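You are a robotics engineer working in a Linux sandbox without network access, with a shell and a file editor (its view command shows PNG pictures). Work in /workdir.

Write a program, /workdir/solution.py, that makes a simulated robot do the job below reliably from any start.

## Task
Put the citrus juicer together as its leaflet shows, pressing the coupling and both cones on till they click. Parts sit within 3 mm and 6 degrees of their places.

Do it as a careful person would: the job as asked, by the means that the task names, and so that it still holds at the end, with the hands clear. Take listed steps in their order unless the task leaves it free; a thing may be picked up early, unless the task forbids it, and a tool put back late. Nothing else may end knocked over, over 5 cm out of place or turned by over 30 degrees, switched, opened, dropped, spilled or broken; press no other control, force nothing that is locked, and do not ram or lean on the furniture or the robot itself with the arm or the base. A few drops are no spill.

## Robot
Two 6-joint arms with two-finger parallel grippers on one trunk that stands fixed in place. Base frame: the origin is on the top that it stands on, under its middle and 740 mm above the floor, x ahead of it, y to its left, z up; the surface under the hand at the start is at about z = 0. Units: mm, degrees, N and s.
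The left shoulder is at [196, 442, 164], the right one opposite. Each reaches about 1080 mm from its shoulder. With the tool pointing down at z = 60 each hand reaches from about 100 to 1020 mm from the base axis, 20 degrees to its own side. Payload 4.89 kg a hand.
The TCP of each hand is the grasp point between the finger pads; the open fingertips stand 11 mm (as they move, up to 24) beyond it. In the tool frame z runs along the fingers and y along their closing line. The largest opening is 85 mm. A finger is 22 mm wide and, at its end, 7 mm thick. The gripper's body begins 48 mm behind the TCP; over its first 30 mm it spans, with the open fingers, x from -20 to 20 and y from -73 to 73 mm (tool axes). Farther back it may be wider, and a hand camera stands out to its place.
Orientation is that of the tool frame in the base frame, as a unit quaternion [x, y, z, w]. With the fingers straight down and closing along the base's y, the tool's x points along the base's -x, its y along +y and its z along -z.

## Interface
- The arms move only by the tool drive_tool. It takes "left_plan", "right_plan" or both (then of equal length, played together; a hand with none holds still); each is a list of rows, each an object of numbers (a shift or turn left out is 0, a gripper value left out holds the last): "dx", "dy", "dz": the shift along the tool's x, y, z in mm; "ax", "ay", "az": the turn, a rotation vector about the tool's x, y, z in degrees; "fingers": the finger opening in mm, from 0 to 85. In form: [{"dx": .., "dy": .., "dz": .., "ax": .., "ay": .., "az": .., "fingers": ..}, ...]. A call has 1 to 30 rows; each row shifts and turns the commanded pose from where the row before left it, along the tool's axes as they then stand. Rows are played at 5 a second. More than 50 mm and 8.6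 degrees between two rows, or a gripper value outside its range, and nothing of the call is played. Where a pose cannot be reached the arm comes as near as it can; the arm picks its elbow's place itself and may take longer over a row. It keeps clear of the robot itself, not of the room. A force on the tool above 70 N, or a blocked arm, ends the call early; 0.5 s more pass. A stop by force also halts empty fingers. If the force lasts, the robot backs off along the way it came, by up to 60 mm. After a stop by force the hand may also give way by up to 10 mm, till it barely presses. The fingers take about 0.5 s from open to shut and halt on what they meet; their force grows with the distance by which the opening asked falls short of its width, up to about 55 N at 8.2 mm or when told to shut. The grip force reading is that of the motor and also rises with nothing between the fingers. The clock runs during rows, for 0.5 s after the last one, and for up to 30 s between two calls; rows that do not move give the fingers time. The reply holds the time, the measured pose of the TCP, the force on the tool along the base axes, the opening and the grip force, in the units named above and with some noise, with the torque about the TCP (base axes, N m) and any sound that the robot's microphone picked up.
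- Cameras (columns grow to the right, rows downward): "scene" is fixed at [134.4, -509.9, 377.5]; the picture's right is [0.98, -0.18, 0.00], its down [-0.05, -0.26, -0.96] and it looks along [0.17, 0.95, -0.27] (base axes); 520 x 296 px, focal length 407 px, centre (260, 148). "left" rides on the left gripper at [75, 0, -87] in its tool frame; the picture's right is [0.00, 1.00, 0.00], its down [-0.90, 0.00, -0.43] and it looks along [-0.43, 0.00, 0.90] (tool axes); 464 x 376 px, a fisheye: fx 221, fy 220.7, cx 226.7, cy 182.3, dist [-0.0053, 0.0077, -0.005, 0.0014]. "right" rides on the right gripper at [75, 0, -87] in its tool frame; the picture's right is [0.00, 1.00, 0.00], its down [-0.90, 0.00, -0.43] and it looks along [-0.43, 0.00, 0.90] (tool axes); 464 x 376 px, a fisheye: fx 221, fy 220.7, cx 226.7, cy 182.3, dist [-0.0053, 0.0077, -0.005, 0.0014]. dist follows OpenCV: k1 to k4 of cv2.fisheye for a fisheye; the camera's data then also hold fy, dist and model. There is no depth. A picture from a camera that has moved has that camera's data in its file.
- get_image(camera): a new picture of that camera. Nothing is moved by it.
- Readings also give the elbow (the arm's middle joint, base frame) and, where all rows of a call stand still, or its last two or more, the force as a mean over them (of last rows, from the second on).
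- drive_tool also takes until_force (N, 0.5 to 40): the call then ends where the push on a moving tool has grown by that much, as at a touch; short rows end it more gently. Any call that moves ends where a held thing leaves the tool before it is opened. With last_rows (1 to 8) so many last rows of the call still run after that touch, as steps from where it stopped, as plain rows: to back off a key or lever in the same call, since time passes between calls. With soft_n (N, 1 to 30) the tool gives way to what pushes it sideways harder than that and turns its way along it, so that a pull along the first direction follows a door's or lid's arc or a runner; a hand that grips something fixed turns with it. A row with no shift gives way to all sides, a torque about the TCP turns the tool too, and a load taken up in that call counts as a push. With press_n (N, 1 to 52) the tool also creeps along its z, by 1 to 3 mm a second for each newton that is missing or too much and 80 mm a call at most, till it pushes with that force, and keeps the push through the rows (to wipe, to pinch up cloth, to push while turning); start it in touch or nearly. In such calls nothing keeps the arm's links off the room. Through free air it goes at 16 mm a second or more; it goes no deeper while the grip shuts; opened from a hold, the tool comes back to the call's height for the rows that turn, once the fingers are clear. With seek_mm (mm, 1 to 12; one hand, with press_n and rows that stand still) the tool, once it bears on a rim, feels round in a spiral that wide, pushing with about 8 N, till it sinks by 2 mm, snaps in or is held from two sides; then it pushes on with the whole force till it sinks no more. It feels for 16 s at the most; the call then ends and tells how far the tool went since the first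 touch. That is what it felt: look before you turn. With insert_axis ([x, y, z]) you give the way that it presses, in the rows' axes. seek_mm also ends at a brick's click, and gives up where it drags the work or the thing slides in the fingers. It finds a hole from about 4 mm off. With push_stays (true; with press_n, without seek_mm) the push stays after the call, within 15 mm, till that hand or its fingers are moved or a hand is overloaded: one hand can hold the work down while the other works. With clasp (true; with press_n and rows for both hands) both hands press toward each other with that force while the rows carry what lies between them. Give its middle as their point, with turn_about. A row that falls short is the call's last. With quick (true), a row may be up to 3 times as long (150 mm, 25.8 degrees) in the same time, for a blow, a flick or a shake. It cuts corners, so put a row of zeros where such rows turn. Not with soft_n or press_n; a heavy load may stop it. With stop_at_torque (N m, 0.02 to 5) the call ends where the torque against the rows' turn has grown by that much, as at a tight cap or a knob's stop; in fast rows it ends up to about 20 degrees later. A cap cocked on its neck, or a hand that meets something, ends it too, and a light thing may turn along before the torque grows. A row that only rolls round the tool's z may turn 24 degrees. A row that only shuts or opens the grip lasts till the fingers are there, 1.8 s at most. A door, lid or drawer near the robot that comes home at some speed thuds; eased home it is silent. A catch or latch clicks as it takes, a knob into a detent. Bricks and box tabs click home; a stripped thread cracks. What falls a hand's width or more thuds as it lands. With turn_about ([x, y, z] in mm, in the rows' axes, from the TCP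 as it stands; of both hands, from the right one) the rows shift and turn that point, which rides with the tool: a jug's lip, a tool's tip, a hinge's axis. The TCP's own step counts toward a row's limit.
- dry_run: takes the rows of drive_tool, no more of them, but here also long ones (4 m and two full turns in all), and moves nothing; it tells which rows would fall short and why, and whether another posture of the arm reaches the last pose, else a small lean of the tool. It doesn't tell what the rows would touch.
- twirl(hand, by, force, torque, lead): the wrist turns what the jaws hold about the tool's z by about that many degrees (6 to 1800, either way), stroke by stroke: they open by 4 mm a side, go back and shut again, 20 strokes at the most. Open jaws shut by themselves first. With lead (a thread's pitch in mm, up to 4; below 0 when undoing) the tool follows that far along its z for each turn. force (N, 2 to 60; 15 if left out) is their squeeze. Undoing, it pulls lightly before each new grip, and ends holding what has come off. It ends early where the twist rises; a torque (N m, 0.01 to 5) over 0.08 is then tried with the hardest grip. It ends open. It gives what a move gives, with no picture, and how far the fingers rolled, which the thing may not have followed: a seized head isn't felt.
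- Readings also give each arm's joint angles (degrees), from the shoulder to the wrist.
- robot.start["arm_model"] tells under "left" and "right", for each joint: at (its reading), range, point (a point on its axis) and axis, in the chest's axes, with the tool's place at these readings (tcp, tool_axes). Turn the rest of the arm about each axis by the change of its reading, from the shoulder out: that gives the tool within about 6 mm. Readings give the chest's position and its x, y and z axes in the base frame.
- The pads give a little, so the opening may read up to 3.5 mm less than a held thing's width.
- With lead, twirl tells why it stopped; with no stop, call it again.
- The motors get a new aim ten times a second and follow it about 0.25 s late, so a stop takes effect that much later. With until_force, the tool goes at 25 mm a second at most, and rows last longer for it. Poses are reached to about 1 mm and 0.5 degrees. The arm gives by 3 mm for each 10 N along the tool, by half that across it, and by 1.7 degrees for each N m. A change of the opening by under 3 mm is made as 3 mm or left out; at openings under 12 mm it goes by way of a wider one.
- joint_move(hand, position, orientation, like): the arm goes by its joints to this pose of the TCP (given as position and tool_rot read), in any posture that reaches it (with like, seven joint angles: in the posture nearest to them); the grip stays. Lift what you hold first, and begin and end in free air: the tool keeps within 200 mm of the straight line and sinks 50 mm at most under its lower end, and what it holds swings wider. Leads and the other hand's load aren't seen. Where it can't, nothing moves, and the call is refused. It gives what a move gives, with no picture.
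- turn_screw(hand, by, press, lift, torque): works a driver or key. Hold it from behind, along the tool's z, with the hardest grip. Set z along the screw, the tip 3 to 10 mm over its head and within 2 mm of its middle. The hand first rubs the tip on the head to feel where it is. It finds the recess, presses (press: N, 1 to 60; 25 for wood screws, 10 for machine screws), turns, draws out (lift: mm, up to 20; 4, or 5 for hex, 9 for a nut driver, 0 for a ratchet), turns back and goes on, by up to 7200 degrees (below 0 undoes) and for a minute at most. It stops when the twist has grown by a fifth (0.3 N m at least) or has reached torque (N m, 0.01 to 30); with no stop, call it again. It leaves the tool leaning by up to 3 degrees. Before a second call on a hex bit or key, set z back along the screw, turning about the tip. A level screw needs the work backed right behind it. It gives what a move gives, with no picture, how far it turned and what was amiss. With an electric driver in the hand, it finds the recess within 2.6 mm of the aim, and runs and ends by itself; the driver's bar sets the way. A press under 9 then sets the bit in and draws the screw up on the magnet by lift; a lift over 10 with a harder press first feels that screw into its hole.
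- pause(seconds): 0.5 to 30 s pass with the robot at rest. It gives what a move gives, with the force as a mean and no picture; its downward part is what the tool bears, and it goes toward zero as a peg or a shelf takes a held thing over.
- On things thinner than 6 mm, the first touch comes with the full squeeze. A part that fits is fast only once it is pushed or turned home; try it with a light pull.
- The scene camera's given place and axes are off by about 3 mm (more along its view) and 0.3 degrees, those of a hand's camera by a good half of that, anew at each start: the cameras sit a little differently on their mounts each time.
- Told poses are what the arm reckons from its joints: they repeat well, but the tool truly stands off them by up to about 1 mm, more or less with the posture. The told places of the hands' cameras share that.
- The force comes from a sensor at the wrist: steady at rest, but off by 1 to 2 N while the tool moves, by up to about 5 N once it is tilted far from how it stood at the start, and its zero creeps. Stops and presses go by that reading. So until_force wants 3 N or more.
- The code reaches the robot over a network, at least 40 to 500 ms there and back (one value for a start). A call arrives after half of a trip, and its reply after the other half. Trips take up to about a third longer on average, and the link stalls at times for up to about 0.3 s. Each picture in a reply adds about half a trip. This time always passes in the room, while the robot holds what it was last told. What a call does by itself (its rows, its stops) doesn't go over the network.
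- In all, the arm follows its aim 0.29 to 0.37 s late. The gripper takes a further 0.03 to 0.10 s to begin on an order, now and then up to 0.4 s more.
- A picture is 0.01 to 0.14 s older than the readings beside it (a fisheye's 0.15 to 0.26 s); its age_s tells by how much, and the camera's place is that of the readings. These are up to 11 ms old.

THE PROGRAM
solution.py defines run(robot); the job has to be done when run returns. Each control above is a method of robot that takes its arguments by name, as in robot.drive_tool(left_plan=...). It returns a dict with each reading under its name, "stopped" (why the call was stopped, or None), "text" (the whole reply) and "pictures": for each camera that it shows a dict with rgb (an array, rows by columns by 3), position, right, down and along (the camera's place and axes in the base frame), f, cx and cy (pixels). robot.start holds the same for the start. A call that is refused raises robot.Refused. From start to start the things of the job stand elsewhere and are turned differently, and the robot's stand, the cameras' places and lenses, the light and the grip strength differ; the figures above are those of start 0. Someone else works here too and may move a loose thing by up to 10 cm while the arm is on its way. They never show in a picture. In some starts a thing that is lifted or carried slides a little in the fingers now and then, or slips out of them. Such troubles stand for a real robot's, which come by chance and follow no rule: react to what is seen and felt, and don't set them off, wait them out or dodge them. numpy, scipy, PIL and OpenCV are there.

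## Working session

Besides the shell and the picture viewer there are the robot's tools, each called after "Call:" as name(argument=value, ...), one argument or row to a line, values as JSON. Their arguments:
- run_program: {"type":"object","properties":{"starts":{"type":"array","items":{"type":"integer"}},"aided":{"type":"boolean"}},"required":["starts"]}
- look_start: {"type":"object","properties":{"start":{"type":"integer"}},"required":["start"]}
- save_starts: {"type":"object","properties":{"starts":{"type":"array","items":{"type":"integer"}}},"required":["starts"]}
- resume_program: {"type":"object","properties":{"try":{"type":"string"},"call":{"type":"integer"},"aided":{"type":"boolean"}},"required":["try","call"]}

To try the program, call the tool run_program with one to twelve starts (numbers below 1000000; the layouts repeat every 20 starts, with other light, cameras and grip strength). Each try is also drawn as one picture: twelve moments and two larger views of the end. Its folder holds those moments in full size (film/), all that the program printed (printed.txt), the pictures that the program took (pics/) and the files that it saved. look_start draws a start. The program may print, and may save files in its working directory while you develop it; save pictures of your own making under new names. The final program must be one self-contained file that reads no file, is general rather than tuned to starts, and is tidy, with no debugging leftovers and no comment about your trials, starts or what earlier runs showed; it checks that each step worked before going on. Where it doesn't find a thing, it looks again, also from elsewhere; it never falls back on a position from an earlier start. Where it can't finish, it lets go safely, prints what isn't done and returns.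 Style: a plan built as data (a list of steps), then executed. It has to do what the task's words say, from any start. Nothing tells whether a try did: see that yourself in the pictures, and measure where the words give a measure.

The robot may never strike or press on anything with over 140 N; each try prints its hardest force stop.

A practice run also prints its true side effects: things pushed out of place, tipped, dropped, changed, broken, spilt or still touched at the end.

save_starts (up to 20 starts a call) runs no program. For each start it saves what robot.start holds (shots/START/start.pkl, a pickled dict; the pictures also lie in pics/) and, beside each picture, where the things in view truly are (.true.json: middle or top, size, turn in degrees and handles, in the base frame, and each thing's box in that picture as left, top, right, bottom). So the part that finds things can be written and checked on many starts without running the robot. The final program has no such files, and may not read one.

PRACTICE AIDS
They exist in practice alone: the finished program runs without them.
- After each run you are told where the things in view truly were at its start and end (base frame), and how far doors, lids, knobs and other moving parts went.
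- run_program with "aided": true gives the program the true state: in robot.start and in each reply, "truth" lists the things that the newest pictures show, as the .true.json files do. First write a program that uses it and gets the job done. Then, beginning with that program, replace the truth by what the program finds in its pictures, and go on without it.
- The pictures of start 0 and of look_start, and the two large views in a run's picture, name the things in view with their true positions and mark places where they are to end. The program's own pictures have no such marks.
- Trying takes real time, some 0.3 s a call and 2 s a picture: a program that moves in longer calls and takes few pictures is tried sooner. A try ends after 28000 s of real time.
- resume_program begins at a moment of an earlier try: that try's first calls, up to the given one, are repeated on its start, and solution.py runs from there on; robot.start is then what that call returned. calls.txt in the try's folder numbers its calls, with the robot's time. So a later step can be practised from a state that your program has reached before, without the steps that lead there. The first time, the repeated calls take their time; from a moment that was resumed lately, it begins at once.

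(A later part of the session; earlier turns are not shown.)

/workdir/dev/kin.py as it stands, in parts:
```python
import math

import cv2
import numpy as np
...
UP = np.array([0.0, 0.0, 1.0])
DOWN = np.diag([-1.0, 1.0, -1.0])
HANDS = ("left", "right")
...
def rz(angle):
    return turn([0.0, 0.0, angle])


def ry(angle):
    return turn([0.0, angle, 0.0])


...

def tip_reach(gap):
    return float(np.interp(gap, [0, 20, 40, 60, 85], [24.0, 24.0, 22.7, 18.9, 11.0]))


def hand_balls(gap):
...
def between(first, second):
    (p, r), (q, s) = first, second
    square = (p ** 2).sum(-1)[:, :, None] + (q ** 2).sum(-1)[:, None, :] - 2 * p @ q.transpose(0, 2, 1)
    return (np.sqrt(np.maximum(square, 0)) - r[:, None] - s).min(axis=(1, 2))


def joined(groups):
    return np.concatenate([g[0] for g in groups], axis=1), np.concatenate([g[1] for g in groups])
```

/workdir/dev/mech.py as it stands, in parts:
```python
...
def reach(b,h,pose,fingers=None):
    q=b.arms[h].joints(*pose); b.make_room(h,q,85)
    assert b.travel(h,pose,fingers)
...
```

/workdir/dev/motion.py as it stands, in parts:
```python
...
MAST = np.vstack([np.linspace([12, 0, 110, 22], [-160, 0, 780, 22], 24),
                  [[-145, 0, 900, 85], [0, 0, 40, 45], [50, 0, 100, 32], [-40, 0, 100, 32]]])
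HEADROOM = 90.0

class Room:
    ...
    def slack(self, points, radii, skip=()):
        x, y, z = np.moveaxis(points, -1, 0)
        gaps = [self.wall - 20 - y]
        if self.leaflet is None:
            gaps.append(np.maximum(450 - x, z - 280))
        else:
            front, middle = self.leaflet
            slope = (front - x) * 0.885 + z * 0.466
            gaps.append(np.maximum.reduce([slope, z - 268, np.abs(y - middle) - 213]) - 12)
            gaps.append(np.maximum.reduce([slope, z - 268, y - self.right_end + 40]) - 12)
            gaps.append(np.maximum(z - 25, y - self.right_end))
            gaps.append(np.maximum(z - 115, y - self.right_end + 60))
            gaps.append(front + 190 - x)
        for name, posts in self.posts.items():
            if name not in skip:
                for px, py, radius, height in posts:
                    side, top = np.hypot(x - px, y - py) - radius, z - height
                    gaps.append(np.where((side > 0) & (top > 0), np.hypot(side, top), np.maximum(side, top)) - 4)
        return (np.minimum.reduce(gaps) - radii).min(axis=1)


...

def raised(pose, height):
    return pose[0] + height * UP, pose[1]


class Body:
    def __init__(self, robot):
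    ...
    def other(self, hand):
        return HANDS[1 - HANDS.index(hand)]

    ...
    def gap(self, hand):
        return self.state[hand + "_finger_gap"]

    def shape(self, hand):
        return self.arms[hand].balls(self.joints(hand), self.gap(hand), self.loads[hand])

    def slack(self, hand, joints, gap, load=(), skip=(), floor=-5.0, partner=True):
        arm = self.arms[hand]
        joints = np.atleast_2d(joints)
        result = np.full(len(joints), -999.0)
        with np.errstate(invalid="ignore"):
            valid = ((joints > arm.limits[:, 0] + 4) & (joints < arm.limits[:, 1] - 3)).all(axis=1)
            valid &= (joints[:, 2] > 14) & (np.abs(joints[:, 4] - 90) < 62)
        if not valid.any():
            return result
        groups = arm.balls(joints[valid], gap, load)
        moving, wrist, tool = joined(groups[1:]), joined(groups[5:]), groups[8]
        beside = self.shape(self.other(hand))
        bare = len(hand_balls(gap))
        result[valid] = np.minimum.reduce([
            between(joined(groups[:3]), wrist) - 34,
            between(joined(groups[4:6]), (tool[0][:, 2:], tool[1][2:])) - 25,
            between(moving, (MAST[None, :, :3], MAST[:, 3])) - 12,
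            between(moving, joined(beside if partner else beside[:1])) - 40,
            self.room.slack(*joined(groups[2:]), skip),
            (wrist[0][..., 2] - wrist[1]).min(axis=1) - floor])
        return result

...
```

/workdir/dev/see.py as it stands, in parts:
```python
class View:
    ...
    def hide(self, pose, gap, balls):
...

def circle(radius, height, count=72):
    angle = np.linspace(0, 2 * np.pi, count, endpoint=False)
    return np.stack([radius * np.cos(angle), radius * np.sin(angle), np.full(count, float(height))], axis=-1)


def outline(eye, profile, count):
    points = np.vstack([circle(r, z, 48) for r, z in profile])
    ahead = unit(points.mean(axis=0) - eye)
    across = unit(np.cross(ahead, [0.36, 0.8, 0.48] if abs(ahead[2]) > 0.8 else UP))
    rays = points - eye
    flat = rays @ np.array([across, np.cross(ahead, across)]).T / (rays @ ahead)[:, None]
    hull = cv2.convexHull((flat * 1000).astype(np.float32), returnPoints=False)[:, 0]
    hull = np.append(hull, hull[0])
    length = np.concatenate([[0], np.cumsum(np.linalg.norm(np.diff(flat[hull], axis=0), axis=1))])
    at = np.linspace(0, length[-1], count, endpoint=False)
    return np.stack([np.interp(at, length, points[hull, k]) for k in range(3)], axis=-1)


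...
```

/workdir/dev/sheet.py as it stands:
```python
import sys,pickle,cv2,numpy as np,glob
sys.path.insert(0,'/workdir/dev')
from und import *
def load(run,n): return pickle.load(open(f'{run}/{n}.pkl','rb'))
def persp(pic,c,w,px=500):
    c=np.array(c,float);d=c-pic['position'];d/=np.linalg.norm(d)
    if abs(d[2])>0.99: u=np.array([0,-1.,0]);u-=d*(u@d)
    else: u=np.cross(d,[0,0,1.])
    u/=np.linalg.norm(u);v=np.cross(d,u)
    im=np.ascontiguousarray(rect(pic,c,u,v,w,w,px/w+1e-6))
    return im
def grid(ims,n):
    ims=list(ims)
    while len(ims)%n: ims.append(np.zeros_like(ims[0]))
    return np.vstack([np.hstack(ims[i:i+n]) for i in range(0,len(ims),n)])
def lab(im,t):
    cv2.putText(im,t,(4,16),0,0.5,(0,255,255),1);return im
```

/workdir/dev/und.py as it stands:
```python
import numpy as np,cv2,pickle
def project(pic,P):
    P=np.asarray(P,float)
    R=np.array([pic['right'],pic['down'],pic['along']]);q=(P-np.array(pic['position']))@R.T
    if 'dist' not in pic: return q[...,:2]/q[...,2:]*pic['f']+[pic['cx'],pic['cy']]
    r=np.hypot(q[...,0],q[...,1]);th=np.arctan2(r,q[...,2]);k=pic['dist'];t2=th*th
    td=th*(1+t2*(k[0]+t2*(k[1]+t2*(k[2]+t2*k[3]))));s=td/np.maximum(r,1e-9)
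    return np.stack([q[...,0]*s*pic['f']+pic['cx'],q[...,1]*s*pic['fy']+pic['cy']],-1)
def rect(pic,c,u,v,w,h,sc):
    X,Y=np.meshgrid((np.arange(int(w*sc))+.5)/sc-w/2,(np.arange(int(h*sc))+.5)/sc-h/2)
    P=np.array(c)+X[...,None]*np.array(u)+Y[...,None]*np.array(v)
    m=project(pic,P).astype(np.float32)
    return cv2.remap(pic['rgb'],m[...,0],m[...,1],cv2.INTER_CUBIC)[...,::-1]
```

```bash
cd /workdir
python - <<'E'
import re
s=open('/workdir/dev/kin.py').read()
s=s.replace("import math\n","import math\nfrom dataclasses import dataclass\n")
s=s.replace('''def tip_reach(gap):''','''def apply(axes, vector):
    return (axes @ np.asarray(vector, float)[..., None])[..., 0]


def compose(outer, inner):
    return outer[0] + apply(outer[1], inner[0]), outer[1] @ inner[1]


def inverse(pose):
    return -pose[1].T @ pose[0], pose[1].T


def raised(pose, height, back=0.0):
    return pose[0] + height * UP - back * pose[1][..., 2], pose[1]


def heading_of(vector):
    return math.degrees(math.atan2(vector[1], vector[0]))


def circle(radius, height, count=72):
    angle = np.linspace(0, 2 * np.pi, count, endpoint=False)
    return np.stack([radius * np.cos(angle), radius * np.sin(angle), np.full(count, float(height))], axis=-1)


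def tip_reach(gap):''')
open('/workdir/dev/kin.py','w').write(s)
s=open('/workdir/dev/see.py').read()
i=s.index('def circle('); j=s.index('def outline(')
open('/workdir/dev/see.py','w').write(s[:i]+s[j:])
s=open('/workdir/dev/motion.py').read()
s=s.replace('''def raised(pose, height):
    return pose[0] + height * UP, pose[1]


''','')
s=s.replace("HEADROOM = 90.0","HEADROOM = 100.0").replace("self.wall - 20 - y","self.wall - 10 - y")
s=s.replace("floor=-5.0","floor=0.0").replace("        bare = len(hand_balls(gap))\n","")
s=s.replace("self.room.slack(*joined(groups[2:]), skip)","self.room.slack(*moving, skip)").replace("(wrist[0][..., 2] - wrist[1]).min(axis=1) - floor","(wrist[0][..., 2] - wrist[1])[:, wrist[1] > 8].min(axis=1) - floor")
open('/workdir/dev/motion.py','w').write(s)
E
cat > dev/parts.py <<'E'


@dataclass(frozen=True)
class Part:
    name: str
    posts: tuple            # (offset along its x, radius, height) of the cylinders that enclose it
    seat: float = 0.0       # height of its foot in the finished juicer
    entry: float = 0.0      # height of its foot where it first meets the parts below
    width: float = 0.0      # across the place where it is gripped
    grip_at: tuple = (0, 0)  # offset along its x and height of the fingers' lowest corner
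    leans: tuple = (0,)     # how far the tool may lean on it
    period: float = 360.0   # it looks the same after this turn
    click_at: tuple = ()    # finger opening and height at which it is pressed home

    @property
    def radius(self):
        return max(abs(offset) + radius for offset, radius, _ in self.posts)

    @property
    def height(self):
        return max(height for *_, height in self.posts)

    @property
    def opening(self):
        return self.width + 14


BASE = Part("motor base", ((0, 58, 68), (0, 4, 74)))
HOLDER = Part("spindle holder", ((-10, 29, 18), (10, 29, 18)), period=180)
COUPLING = Part("drive coupling", ((0, 11, 30),), 62, 74, 22, (0, 8), (0, 15, 30, 45), 60, (8, 30))
SPINDLE = Part("drive spindle", ((0, 7, 54),), 76, 92, 13, (0, 22), (0, 10, 20, 30, 40, 50), 60)
PITCHER = Part("juice pitcher", ((0, 58, 60), (76, 14, 56), (-62, 9, 60)), 62, 92, 30, (0, 22), (0, 8, 16, 24))
BASKET = Part("pulp basket", ((0, 63, 26),), 106, 116, 22, (0, 3.3), (0, 6, 12, 18), 22.5)
RING = Part("pulp control ring", ((0, 45, 3), (38, 10, 23)), 109, 114, 6, (38, 7), (0, 10, 20, 30, 40))
LIME = Part("lime cone", ((0, 22, 18), (0, 15, 34)), 116, 130, 36, (0, 3.5), (0, 10, 20, 30), 30, (12, 31))
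LEMON = Part("lemon cone", ((0, 28, 26), (0, 20, 46)), 119, 135, 56, (0, 3.0), (0, 10, 20, 30), 30, (16, 42))
COVER = Part("dust cover", ((0, 58, 32), (0, 45, 48), (0, 11, 64)), 124, 132, 21, (0, 52), (0, 10, 20, 30, 40), 15)
LOOSE = (COUPLING, SPINDLE, PITCHER, BASKET, RING, LIME, LEMON, COVER)
FINGER_HALF = 11.0


def standing(x, y, yaw=0.0, height=0.0):
    return np.array([x, y, height], float), rz(yaw)


def lying(x, y, yaw):
    """The coupling on its side, with its middle at x, y and its hex socket facing yaw."""
    axes = rz(yaw) @ np.array([[0.0, 0, 1], [0, -1, 0], [1, 0, 0]])
    return np.array([x, y, 11.0]) - 15 * axes[:, 2], axes


def is_upright(pose):
    return pose[1][2, 2] > 0.9


def middle_of(part, pose):
    return pose[0] + part.height / 2 * pose[1][:, 2]


def posts_of(part, pose):
    if is_upright(pose):
        return [(*(pose[0] + offset * pose[1][:, 0])[:2], radius, pose[0][2] + height) for offset, radius, height in part.posts]
    return [(*(pose[0] + share * part.height * pose[1][:, 2])[:2], 1.25 * part.radius, 2 * part.radius) for share in (0.25, 0.5, 0.75)]


def balls_of(part):
    balls = []
    for offset, radius, height in part.posts:
        size = min(radius, max(height / 2, 14))
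        for level in np.linspace(min(size, height / 2), max(height - size, height / 2), 1 + (height > 2.2 * size)):
            balls += [(*point, 1.15 * size) for point in circle(radius - size, level, 10 if radius > size else 1) + [offset, 0, 0]]
    return np.array(balls)


def tool_on(point, azimuth, lean, gap):
    """The tool pose whose finger ends straddle the upright through point and come down to its height."""
    axes = rz(azimuth) @ ry(lean) @ DOWN
    inset = FINGER_HALF * max(0.0, 1 - abs(lean) / 45)
    on_pad = [-np.sign(lean) * (FINGER_HALF - inset), 0, tip_reach(gap)]
    return point + UP * inset * math.sin(math.radians(abs(lean))) - axes @ on_pad, axes


def stacked(poses):
    return np.array([pose[0] for pose in poses]), np.array([pose[1] for pose in poses])


def signed(leans):
    return [sign * lean for lean in leans for sign in ((1, -1) if lean else (1,))]


def grasps_of(part, pose):
    """Tool poses in the part's frame, and a price for each."""
    grasps, prices = [], []
    if is_upright(pose):
        offset, low = part.grip_at
        for lean in signed(part.leans):
            for azimuth in (90, 270) if offset else range(0, 360, 15):
                grasps.append(tool_on(np.array([offset, 0.0, low]), azimuth, lean, part.width))
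                prices.append(12 * abs(lean) / max(part.leans) + (lean < 0))
    else:
        for tilt in (45, 38, 52, 31, 59, 15, 0, -15, -30, -45):
            depth = (10 - FINGER_HALF * abs(math.sin(math.radians(tilt)))) / math.cos(math.radians(tilt))
            for flip in (0, 180):
                axes = ry(90 - tilt) @ DOWN @ rz(flip)
                grasps.append((UP * 16 - axes[:, 2] * (tip_reach(part.width) - depth), axes))
                prices.append(min(abs(tilt - 45) / 3, abs(tilt) / 5))
    return stacked(grasps), np.array(prices, float)
E
cat > dev/plan.py <<'E'


APPROACH = ((0, 0), (45, 0), (45, 45), (110, 0))
AMPLE = 15.0


def pick_out(poses, index):
    return poses[0][index], poses[1][index]


class Planner(Body):
    def __init__(self, robot):
        super().__init__(robot)
        self.where = {}
        self.fitted = [BASE]

    def note(self, part, pose):
        self.where[part] = pose
        self.room.posts[part] = posts_of(part, pose)

    def room_for(self, hand, tools, gap, skip):
        """The least clearance on the way down to each of the tool poses."""
        slack = np.full(len(tools[0]), AMPLE)
        for rise, back in APPROACH:
            alive = np.flatnonzero(slack >= 0)
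            for chunk in np.array_split(alive, len(alive) // 400 + 1):
                joints = self.arms[hand].joints(*raised(pick_out(tools, chunk), rise, back))
                slack[chunk] = np.minimum(slack[chunk], self.slack(hand, joints, gap, skip=skip, partner=False))
        return np.where(slack >= 0, slack, -np.inf)

    def room_on_table(self, hand, part, pose, grasps):
        return self.room_for(hand, compose(pose, grasps), part.opening, {part, HOLDER} if part is SPINDLE else {part})

    def seats(self, part):
        """The poses that the part may take in the juicer, and a price for each."""
        host = self.where[{SPINDLE: COUPLING, RING: PITCHER}.get(part, BASE if part in (COUPLING, PITCHER) else PITCHER)]
        turns = np.arange(0, 360, part.period if part.period < 360 else 15)
        if part is COUPLING:
            turns = np.arange(0, 360, 15)
        prices = np.where(turns % part.period == 0, 0, 30 if part.period == 360 else 3)
        return [standing(*self.where[BASE][0][:2], heading_of(host[1][:, 0]) + angle, part.seat) for angle in turns], prices

    def best_seats(self, hand, part, grasps):
        """For each grasp, the worth of its best seat and that seat."""
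        seats, prices = self.seats(part)
        worth, best = np.full(len(grasps[0]), -np.inf), np.zeros(len(grasps[0]), int)
        steep = grasps[1][:, 2, 2] < -0.5
        for index in np.argsort(prices, kind="stable"):
            wanting = np.flatnonzero(steep & (worth < AMPLE - prices[index]))
            value = self.room_for(hand, compose(seats[index], pick_out(grasps, wanting)), part.opening, {part, *self.fitted} - {RING})
            better = value - prices[index] > worth[wanting]
            worth[wanting[better]], best[wanting[better]] = value[better] - prices[index], index
        return worth, [seats[index] for index in best]

    def free_spots(self, part, near):
        spots = np.array([(x, y) for x in range(200, 540, 30) for y in range(-330, 900, 30)], float)
        others = [name for name in self.room.posts if name is not part]
        points = np.insert(spots, 2, 10.0, axis=1)[:, None]
        clear = self.room.slack(points, np.array([part.radius]), {part})
        for arm in self.arms.values():
            clear = np.minimum(clear, np.linalg.norm(spots - arm.root[:2], axis=1) - 170 - part.radius)
        price = np.linalg.norm(spots - near[:2], axis=1) - 5 * np.minimum(clear, 60)
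        return spots[np.argsort(price)][clear[np.argsort(price)] > 12]

    def choose(self, part):
        """The hand, the grasp and the goal of the next carry: the seat, or else a spot from which the seat is in reach."""
        pose = self.where[part]
        grasps, prices = grasps_of(part, pose)
        at_pick = {hand: self.room_on_table(hand, part, pose, grasps) - prices for hand in HANDS}
        options = []
        for hand in HANDS:
            usable = np.flatnonzero(np.isfinite(at_pick[hand]))
            worth, seats = self.best_seats(hand, part, pick_out(grasps, usable))
            options += [(at_pick[hand][i] + w, hand, pick_out(grasps, i), seat) for i, w, seat in zip(usable, worth, seats) if np.isfinite(w)]
        return sorted(options, key=lambda option: -option[0]), at_pick
E
cat > dev/env.py <<'E'
import sys,pickle,glob,json,time
sys.path.insert(0,'/workdir/dev')
from sheet import *
for f in ('kin','motion','parts','plan','see'): exec(open(f'/workdir/dev/{f}.py').read())
def shots(run,start='*'): return pickle.load(open(glob.glob(f'/workdir/runs/{run:03d}_start{start}/shots.pkl')[0],'rb'))
def bgr(im): return np.ascontiguousarray(np.clip(im,0,255).astype(np.uint8)[...,::-1])
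def survey(s):
    f=[g for g in glob.glob(f'/workdir/runs/*_start{s}/shots.pkl') if 9<=int(g.split('/')[3][:3])<=11][0]
    return pickle.load(open(f,'rb'))
_start=pickle.load(open('/workdir/shots/0/start.pkl','rb'))
class _R: start=_start
_B=Body(_R)
def mkview(sh,err=np.zeros(6)):
    v=View(sh['pic'],err); _B.state=sh['state']; h=sh['hand']
    balls=joined(_B.shape(h)[:5]+_B.shape(_B.other(h))+[(MAST[None,:,:3],MAST[:,3])])
    v.hide(_B.pose(h),_B.gap(h),(balls[0][0],balls[1])); return v
exec(open('/workdir/dev/truth.py').read())
E
cat > dev/truth.py <<'E'

TN={BASE:'juicer motor base',HOLDER:'spindle holder',**{p:p.name for p in LOOSE}}
def truepose(T,part):
    t=T[TN[part]]; c=np.array(t['centre'],float)
    if part is COUPLING and t['tilt']>45: return lying(c[0],c[1],t['yaw'])
    if part is PITCHER: c-=9.4*rz(t['yaw'])[:,0]
    z=c[2]-part.height/2
    if abs(z)<1.1: z=0
    return standing(c[0],c[1],t['yaw'],z)
def trueroom(room,T):
    c=T['citrus juicer leaflet']['centre']; nom=round(c[1]/100)*100 if abs(c[1]-round(c[1]/100)*100)<1 else None
    room.leaflet=(c[0]-97,c[1]); room.wall=c[1]+450; room.right_end=c[1]-510
E
python - <<'E'
exec(open('/workdir/dev/env.py').read())
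for s in range(20):
    T=survey(s)[-1]['truth']; print(s,T['citrus juicer leaflet']['centre'],T['citrus juicer leaflet']['yaw'],[T[n]['centre'] for n in T if n in('brass thumb nut',)],[p.name for p in TN if TN[p] not in T], T['juice pitcher']['yaw'])
E
```

```text
0 [643.0, 362.0, 133.0] -90.0 [[271.0, -175.0, 8.0]] [] 0.0
1 [640.0, 100.0, 133.0] -90.0 [[271.0, -425.0, 8.0]] [] 1.0
2 [640.0, 100.0, 133.0] -90.0 [[271.0, -425.0, 8.0]] [] 27.0
3 [650.0, 377.0, 133.0] -90.0 [[271.0, -125.0, 8.0]] [] -79.0
4 [640.0, 300.0, 133.0] -90.0 [[326.0, -225.0, 8.0]] [] -9.0
5 [640.0, 550.0, 133.0] -90.0 [[271.0, 25.0, 8.0]] [] -22.0
6 [640.0, 200.0, 133.0] -90.0 [[271.0, -325.0, 8.0]] [] -1.0
7 [633.0, 74.0, 133.0] -89.0 [[271.0, -425.0, 8.0]] [] -169.0
8 [640.0, 100.0, 133.0] -90.0 [[271.0, -425.0, 8.0]] [] 1.0
9 [638.0, 543.0, 133.0] -90.0 [[271.0, 75.0, 8.0]] [] 176.0
10 [640.0, 100.0, 133.0] -90.0 [[271.0, -425.0, 8.0]] [] -1.0
11 [590.0, 400.0, 133.0] -90.0 [[221.0, -125.0, 8.0]] [] -2.0
12 [644.0, 112.0, 133.0] -91.0 [[271.0, -425.0, 8.0]] [] 0.0
13 [640.0, 100.0, 133.0] -90.0 [[271.0, -425.0, 8.0]] [] 8.0
14 [646.0, 494.0, 133.0] -92.0 [[271.0, -25.0, 8.0]] [] 11.0
15 [643.0, 174.0, 133.0] -91.0 [[271.0, -325.0, 8.0]] [] 96.0
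16 [642.0, 390.0, 133.0] -90.0 [[271.0, -125.0, 8.0]] [] -10.0
17 [640.0, 400.0, 133.0] -90.0 [[271.0, -125.0, 8.0]] [] 5.0
18 [635.0, 74.0, 133.0] -88.0 [[271.0, -425.0, 8.0]] [] -5.0
19 [598.0, 434.0, 133.0] -91.0 [[221.0, -25.0, 8.0]] [] -179.0
```

```bash
cd /workdir && python - <<'E'
s=open('/workdir/dev/truth.py').read()
i=s.index('def trueroom')
s=s[:i]+'''NOMINAL=[350,100,100,400,300,550,200,100,100,600,100,400,100,100,500,200,400,400,100,500]
def trueroom(room,T,s):
    c=T['citrus juicer leaflet']['centre']
    room.leaflet=(c[0]-97,c[1]); room.wall=NOMINAL[s%20]+450; room.right_end=NOMINAL[s%20]-510
'''
open('/workdir/dev/truth.py','w').write(s)
E
cat > dev/reach.py <<'E'
exec(open('/workdir/dev/env.py').read())
def desc(g): 
    z=g[1][:,2]; return round(np.degrees(np.arccos(-z[2].clip(-1,1)))*np.sign(g[1][2,0]+1e-9))
for s in map(int,sys.argv[1:]):
    class R: start=pickle.load(open(f'/workdir/shots/{s}/start.pkl','rb'))
    P=Planner(R); T=survey(s)[-1]['truth']; trueroom(P.room,T,s)
    for p in TN: P.note(p,truepose(T,p))
    out=[]; t0=time.time()
    for p in LOOSE:
        o,at=P.choose(p)
        if o: out.append(f"{p.name.split()[-1][:4] if 'cone' not in p.name else p.name[:4]} {o[0][1][0]}{desc(o[0][2])}/{o[0][0]:.0f}"); seat=o[0][3]
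        else:
            g=grasps_of(p,P.where[p])[0]
            out.append(f"**{p.name} pick {[int(np.isfinite(at[h]).sum()) for h in HANDS]} seat {[int(np.isfinite(P.best_seats(h,p,g)[0]).sum()) for h in HANDS]}**"); seat=P.seats(p)[0][0]
        P.note(p,seat); P.fitted.append(p)
    print(s,'%.0fs'%(time.time()-t0),' | '.join(out),flush=True)
E
export OMP_NUM_THREADS=1; (python dev/reach.py 0 1 2 3 4 5 6 7 8 9 > /tmp/a &  python dev/reach.py 10 11 12 13 14 15 16 17 18 19 > /tmp/b; wait; cat /tmp/a /tmp/b)
```

```text
0 1s **drive coupling pick [5, 0] seat [10, 0]** | spin l30/23 | pitc l0/30 | bask l0/30 | **pulp control ring pick [0, 0] seat [18, 0]** | lime l0/22 | lemo l10/23 | cove l-10/26
1 1s coup l-45/28 | spin r0/30 | pitc l0/30 | bask l0/30 | ring l0/30 | lime l0/22 | lemo r0/24 | cove r20/24
2 1s **drive coupling pick [8, 8] seat [10, 10]** | spin l0/30 | pitc l0/30 | bask l0/30 | ring l0/30 | lime l0/22 | lemo l0/26 | cove r0/27
3 1s coup l-45/30 | spin l30/23 | pitc l24/-3 | bask l18/18 | ring l-40/8 | lime l30/3 | lemo l30/8 | cove l30/20
4 1s coup l59/23 | spin l10/28 | pitc l0/30 | bask l0/30 | ring l0/30 | lime l0/22 | lemo l20/19 | cove l0/30
5 1s **drive coupling pick [1, 0] seat [10, 0]** | spin l10/28 | pitc l0/30 | bask l0/30 | **pulp control ring pick [0, 0] seat [18, 0]** | lime l-10/12 | lemo l0/25 | cove l0/30
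6 1s coup l52/28 | spin l10/28 | pitc l0/30 | bask l0/30 | ring l0/30 | lime l0/22 | lemo l10/23 | cove l10/27
7 2s coup r-59/20 | spin r10/28 | pitc r0/27 | bask r0/27 | ring r0/24 | lime r0/22 | lemo r0/26 | cove r20/24
8 1s **drive coupling pick [2, 7] seat [10, 10]** | spin r0/30 | pitc l0/30 | bask l0/30 | ring l0/30 | lime r0/22 | lemo r0/26 | cove r0/28
9 1s **drive coupling pick [0, 0] seat [10, 0]** | spin l0/30 | pitc l0/30 | bask l0/30 | ring l0/30 | lime l30/11 | lemo l10/23 | cove l0/30
10 1s coup r59/25 | spin r0/30 | pitc l0/30 | bask l0/30 | ring l0/30 | lime l10/6 | lemo l0/26 | cove l20/24
11 1s **drive coupling pick [4, 0] seat [10, 0]** | spin l40/19 | pitc l24/-17 | bask l12/22 | ring l0/27 | lime l20/14 | lemo l30/13 | cove l10/26
12 1s coup r-52/21 | spin l0/30 | pitc l0/30 | bask l0/30 | ring l0/30 | lime r0/21 | lemo r0/26 | cove r0/29
13 1s coup r-52/19 | spin r0/30 | pitc l0/30 | bask l0/30 | ring l0/30 | lime r0/22 | lemo l0/26 | cove l20/24
14 1s coup l-45/30 | spin l10/28 | pitc l0/30 | bask l0/30 | ring l0/30 | lime l10/18 | lemo l0/26 | cove l0/30
15 1s **drive coupling pick [2, 0] seat [10, 0]** | spin l0/30 | pitc l0/30 | bask l0/30 | ring l0/30 | lime l0/22 | lemo l0/26 | cove l10/27
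16 0s coup l52/28 | spin l10/28 | pitc l0/30 | bask l0/30 | ring l0/30 | lime l-20/12 | lemo l30/11 | cove l0/30
17 1s **drive coupling pick [0, 0] seat [10, 0]** | spin l0/30 | pitc l0/30 | bask l0/30 | ring l0/30 | lime l10/18 | lemo l10/18 | cove l10/27
18 2s coup l-45/30 | spin r0/29 | pitc r0/29 | bask r0/29 | ring r0/30 | lime r0/22 | lemo r0/23 | cove r10/27
19 1s **drive coupling pick [5, 0] seat [10, 0]** | spin l20/25 | pitc l0/30 | bask l6/26 | ring l0/30 | **lime cone pick [0, 0] seat [168, 0]** | lemo l0/26 | cove l0/30
```

```bash
cd /workdir && cat > dev/why.py <<'E'
exec(open('/workdir/dev/env.py').read())
def terms(self,hand,joints,gap,skip):
    arm=self.arms[hand]; groups=arm.balls(joints,gap); moving,wrist,tool=joined(groups[1:]),joined(groups[5:]),groups[8]; beside=self.shape(self.other(hand))
    lim=np.minimum((joints-arm.limits[:,0]-4).min(1),(arm.limits[:,1]-3-joints).min(1))
    return np.array([np.minimum(lim,62-np.abs(joints[:,4]-90))*3,between(joined(groups[:3]), wrist) - 34,between(joined(groups[4:6]), (tool[0][:, 2:], tool[1][2:])) - 25,
            between(moving, (MAST[None, :, :3], MAST[:, 3])) - 12,between(moving, joined(beside[:1])) - 40,self.room.slack(*moving, skip),(wrist[0][..., 2] - wrist[1])[:, wrist[1] > 8].min(axis=1)])
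names='lim self1 self2 mast other room floor'.split()
for s,p in ((0,RING),(5,RING),(9,COUPLING),(17,COUPLING),(19,LIME)):
    class R: start=pickle.load(open(f'/workdir/shots/{s}/start.pkl','rb'))
    P=Planner(R); T=survey(s)[-1]['truth']; trueroom(P.room,T,s)
    for q in TN: P.note(q,truepose(T,q))
    for q in LOOSE[:LOOSE.index(p)]: P.note(q,P.seats(q)[0][0])
    pose=P.where[p]; print(s,p.name,pose[0],T[p.name]['yaw'],'base',P.where[BASE][0])
    sets={'own':grasps_of(p,pose)[0]}
    if p is RING: sets['edge']=stacked([tool_on(np.array([38,0,7.]),a,l,20) for a in (0,180) for l in signed((0,10,20,30,40,50))])
    if p is LIME: sets['more']=stacked([tool_on(np.array([0,0,3.5]),a,l,36) for a in range(0,360,5) for l in signed((30,35,40,45,50))])
    if p is COUPLING:
        m=middle_of(p,pose)*[1,1,0]+UP; y=T[p.name]['yaw']
        sets['ends']=stacked([compose(inverse(pose),tool_on(m,y+a,l,30)) for a in (90,270) for l in signed((0,10,20,30,40,50))])
    for k,g in sets.items():
      for h in HANDS:
        tools=compose(pose,g); gap={'edge':34,'ends':44}.get(k,p.opening)
        t=np.array([terms(P,h,P.arms[h].joints(*raised(tools,r,b)),gap,{p}) for r,b in APPROACH]); t=np.nan_to_num(t,nan=-999)
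        m=t.min((0,1)); i=m.argmax(); z=tools[1][i][:,2]
        print('   ',k,h,'%.0f'%m[i],'lean %.0f'%np.degrees(np.arccos(-z[2])),dict(zip(names,t[:,:,i].min(0).round().astype(int).tolist())),t[:,:,i].min(1).round())
E
python dev/why.py
```

```text
0 pulp control ring [188. 322.   0.] 35.0 base [350. 291.   0.]
    own left -1 lean 20 {'lim': 13, 'self1': 18, 'self2': 38, 'mast': 166, 'other': 521, 'room': -1, 'floor': 25} [-1. 11. 21. 36.]
    own right -11 lean 10 {'lim': 136, 'self1': 277, 'self2': 50, 'mast': 19, 'other': 7, 'room': -11, 'floor': 24} [-11. -11. -11. -11.]
    edge left -11 lean 20 {'lim': -11, 'self1': 0, 'self2': 101, 'mast': 65, 'other': 506, 'room': -1, 'floor': 26} [ -9.  -9. -11.  -9.]
    edge right -11 lean 0 {'lim': 166, 'self1': 272, 'self2': 63, 'mast': 40, 'other': 14, 'room': -11, 'floor': 24} [-11. -11. -11. -11.]
5 pulp control ring [232. 344.   0.] 138.0 base [371. 539.   0.]
    own left -34 lean 20 {'lim': -20, 'self1': -34, 'self2': 102, 'mast': -13, 'other': 410, 'room': 31, 'floor': 25} [-23. -26. -20. -34.]
    own right -11 lean 10 {'lim': 102, 'self1': 283, 'self2': 58, 'mast': 23, 'other': -3, 'room': -11, 'floor': 24} [-11. -11. -11. -11.]
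    edge left 24 lean 40 {'lim': 38, 'self1': 34, 'self2': 91, 'mast': 166, 'other': 521, 'room': 106, 'floor': 24} [24. 37. 56. 34.]
    edge right -11 lean 0 {'lim': 147, 'self1': 276, 'self2': 67, 'mast': 25, 'other': 9, 'room': -11, 'floor': 24} [-11. -11. -11. -11.]
9 drive coupling [223.04207344 377.24421389  11.        ] -118.0 base [355. 537.   0.]
    own left -23 lean 59 {'lim': 2, 'self1': -6, 'self2': 45, 'mast': 74, 'other': 392, 'room': 47, 'floor': -23} [-23.   9.  31.  12.]
    own right -11 lean 45 {'lim': 165, 'self1': 247, 'self2': 52, 'mast': 28, 'other': 0, 'room': -11, 'floor': 11} [-11. -11. -11. -11.]
    ends left 20 lean 30 {'lim': 29, 'self1': 38, 'self2': 96, 'mast': 166, 'other': 520, 'room': 21, 'floor': 20} [20. 37. 55. 38.]
    ends right -11 lean 20 {'lim': 126, 'self1': 272, 'self2': 93, 'mast': 67, 'other': -2, 'room': -11, 'floor': 20} [-11. -11. -11. -11.]
17 drive coupling [186.99038106 373.5         11.        ] -150.0 base [408. 391.   0.]
    own left -31 lean 45 {'lim': -11, 'self1': -31, 'self2': 101, 'mast': 126, 'other': 542, 'room': 5, 'floor': 11} [ -9.  -9. -11. -31.]
    own right -14 lean 15 {'lim': 86, 'self1': 282, 'self2': 97, 'mast': 23, 'other': -14, 'room': -11, 'floor': 20} [-13. -14. -11. -13.]
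    ends left 5 lean 40 {'lim': 20, 'self1': 5, 'self2': 19, 'mast': 173, 'other': 513, 'room': 10, 'floor': 19} [ 5.  6. 25.  5.]
    ends right -11 lean 40 {'lim': 84, 'self1': 258, 'self2': 99, 'mast': 78, 'other': -1, 'room': -11, 'floor': 19} [-11. -11. -11. -11.]
19 lime cone [228. 447.   0.] 80.0 base [333. 503.   0.]
    own left -15 lean 30 {'lim': 5, 'self1': 0, 'self2': 22, 'mast': 130, 'other': 523, 'room': -15, 'floor': 23} [-15. -15.   1.  13.]
    own right -11 lean 0 {'lim': 48, 'self1': 290, 'self2': 52, 'mast': 4, 'other': 1, 'room': -11, 'floor': 22} [-11. -11. -11. -11.]
    more left 7 lean 45 {'lim': 8, 'self1': 8, 'self2': 63, 'mast': 166, 'other': 520, 'room': 7, 'floor': 13} [ 7.  7. 25. 16.]
    more right -11 lean 30 {'lim': 160, 'self1': 271, 'self2': 54, 'mast': 34, 'other': -8, 'room': -11, 'floor': 23} [-11. -11. -11. -11.]
```

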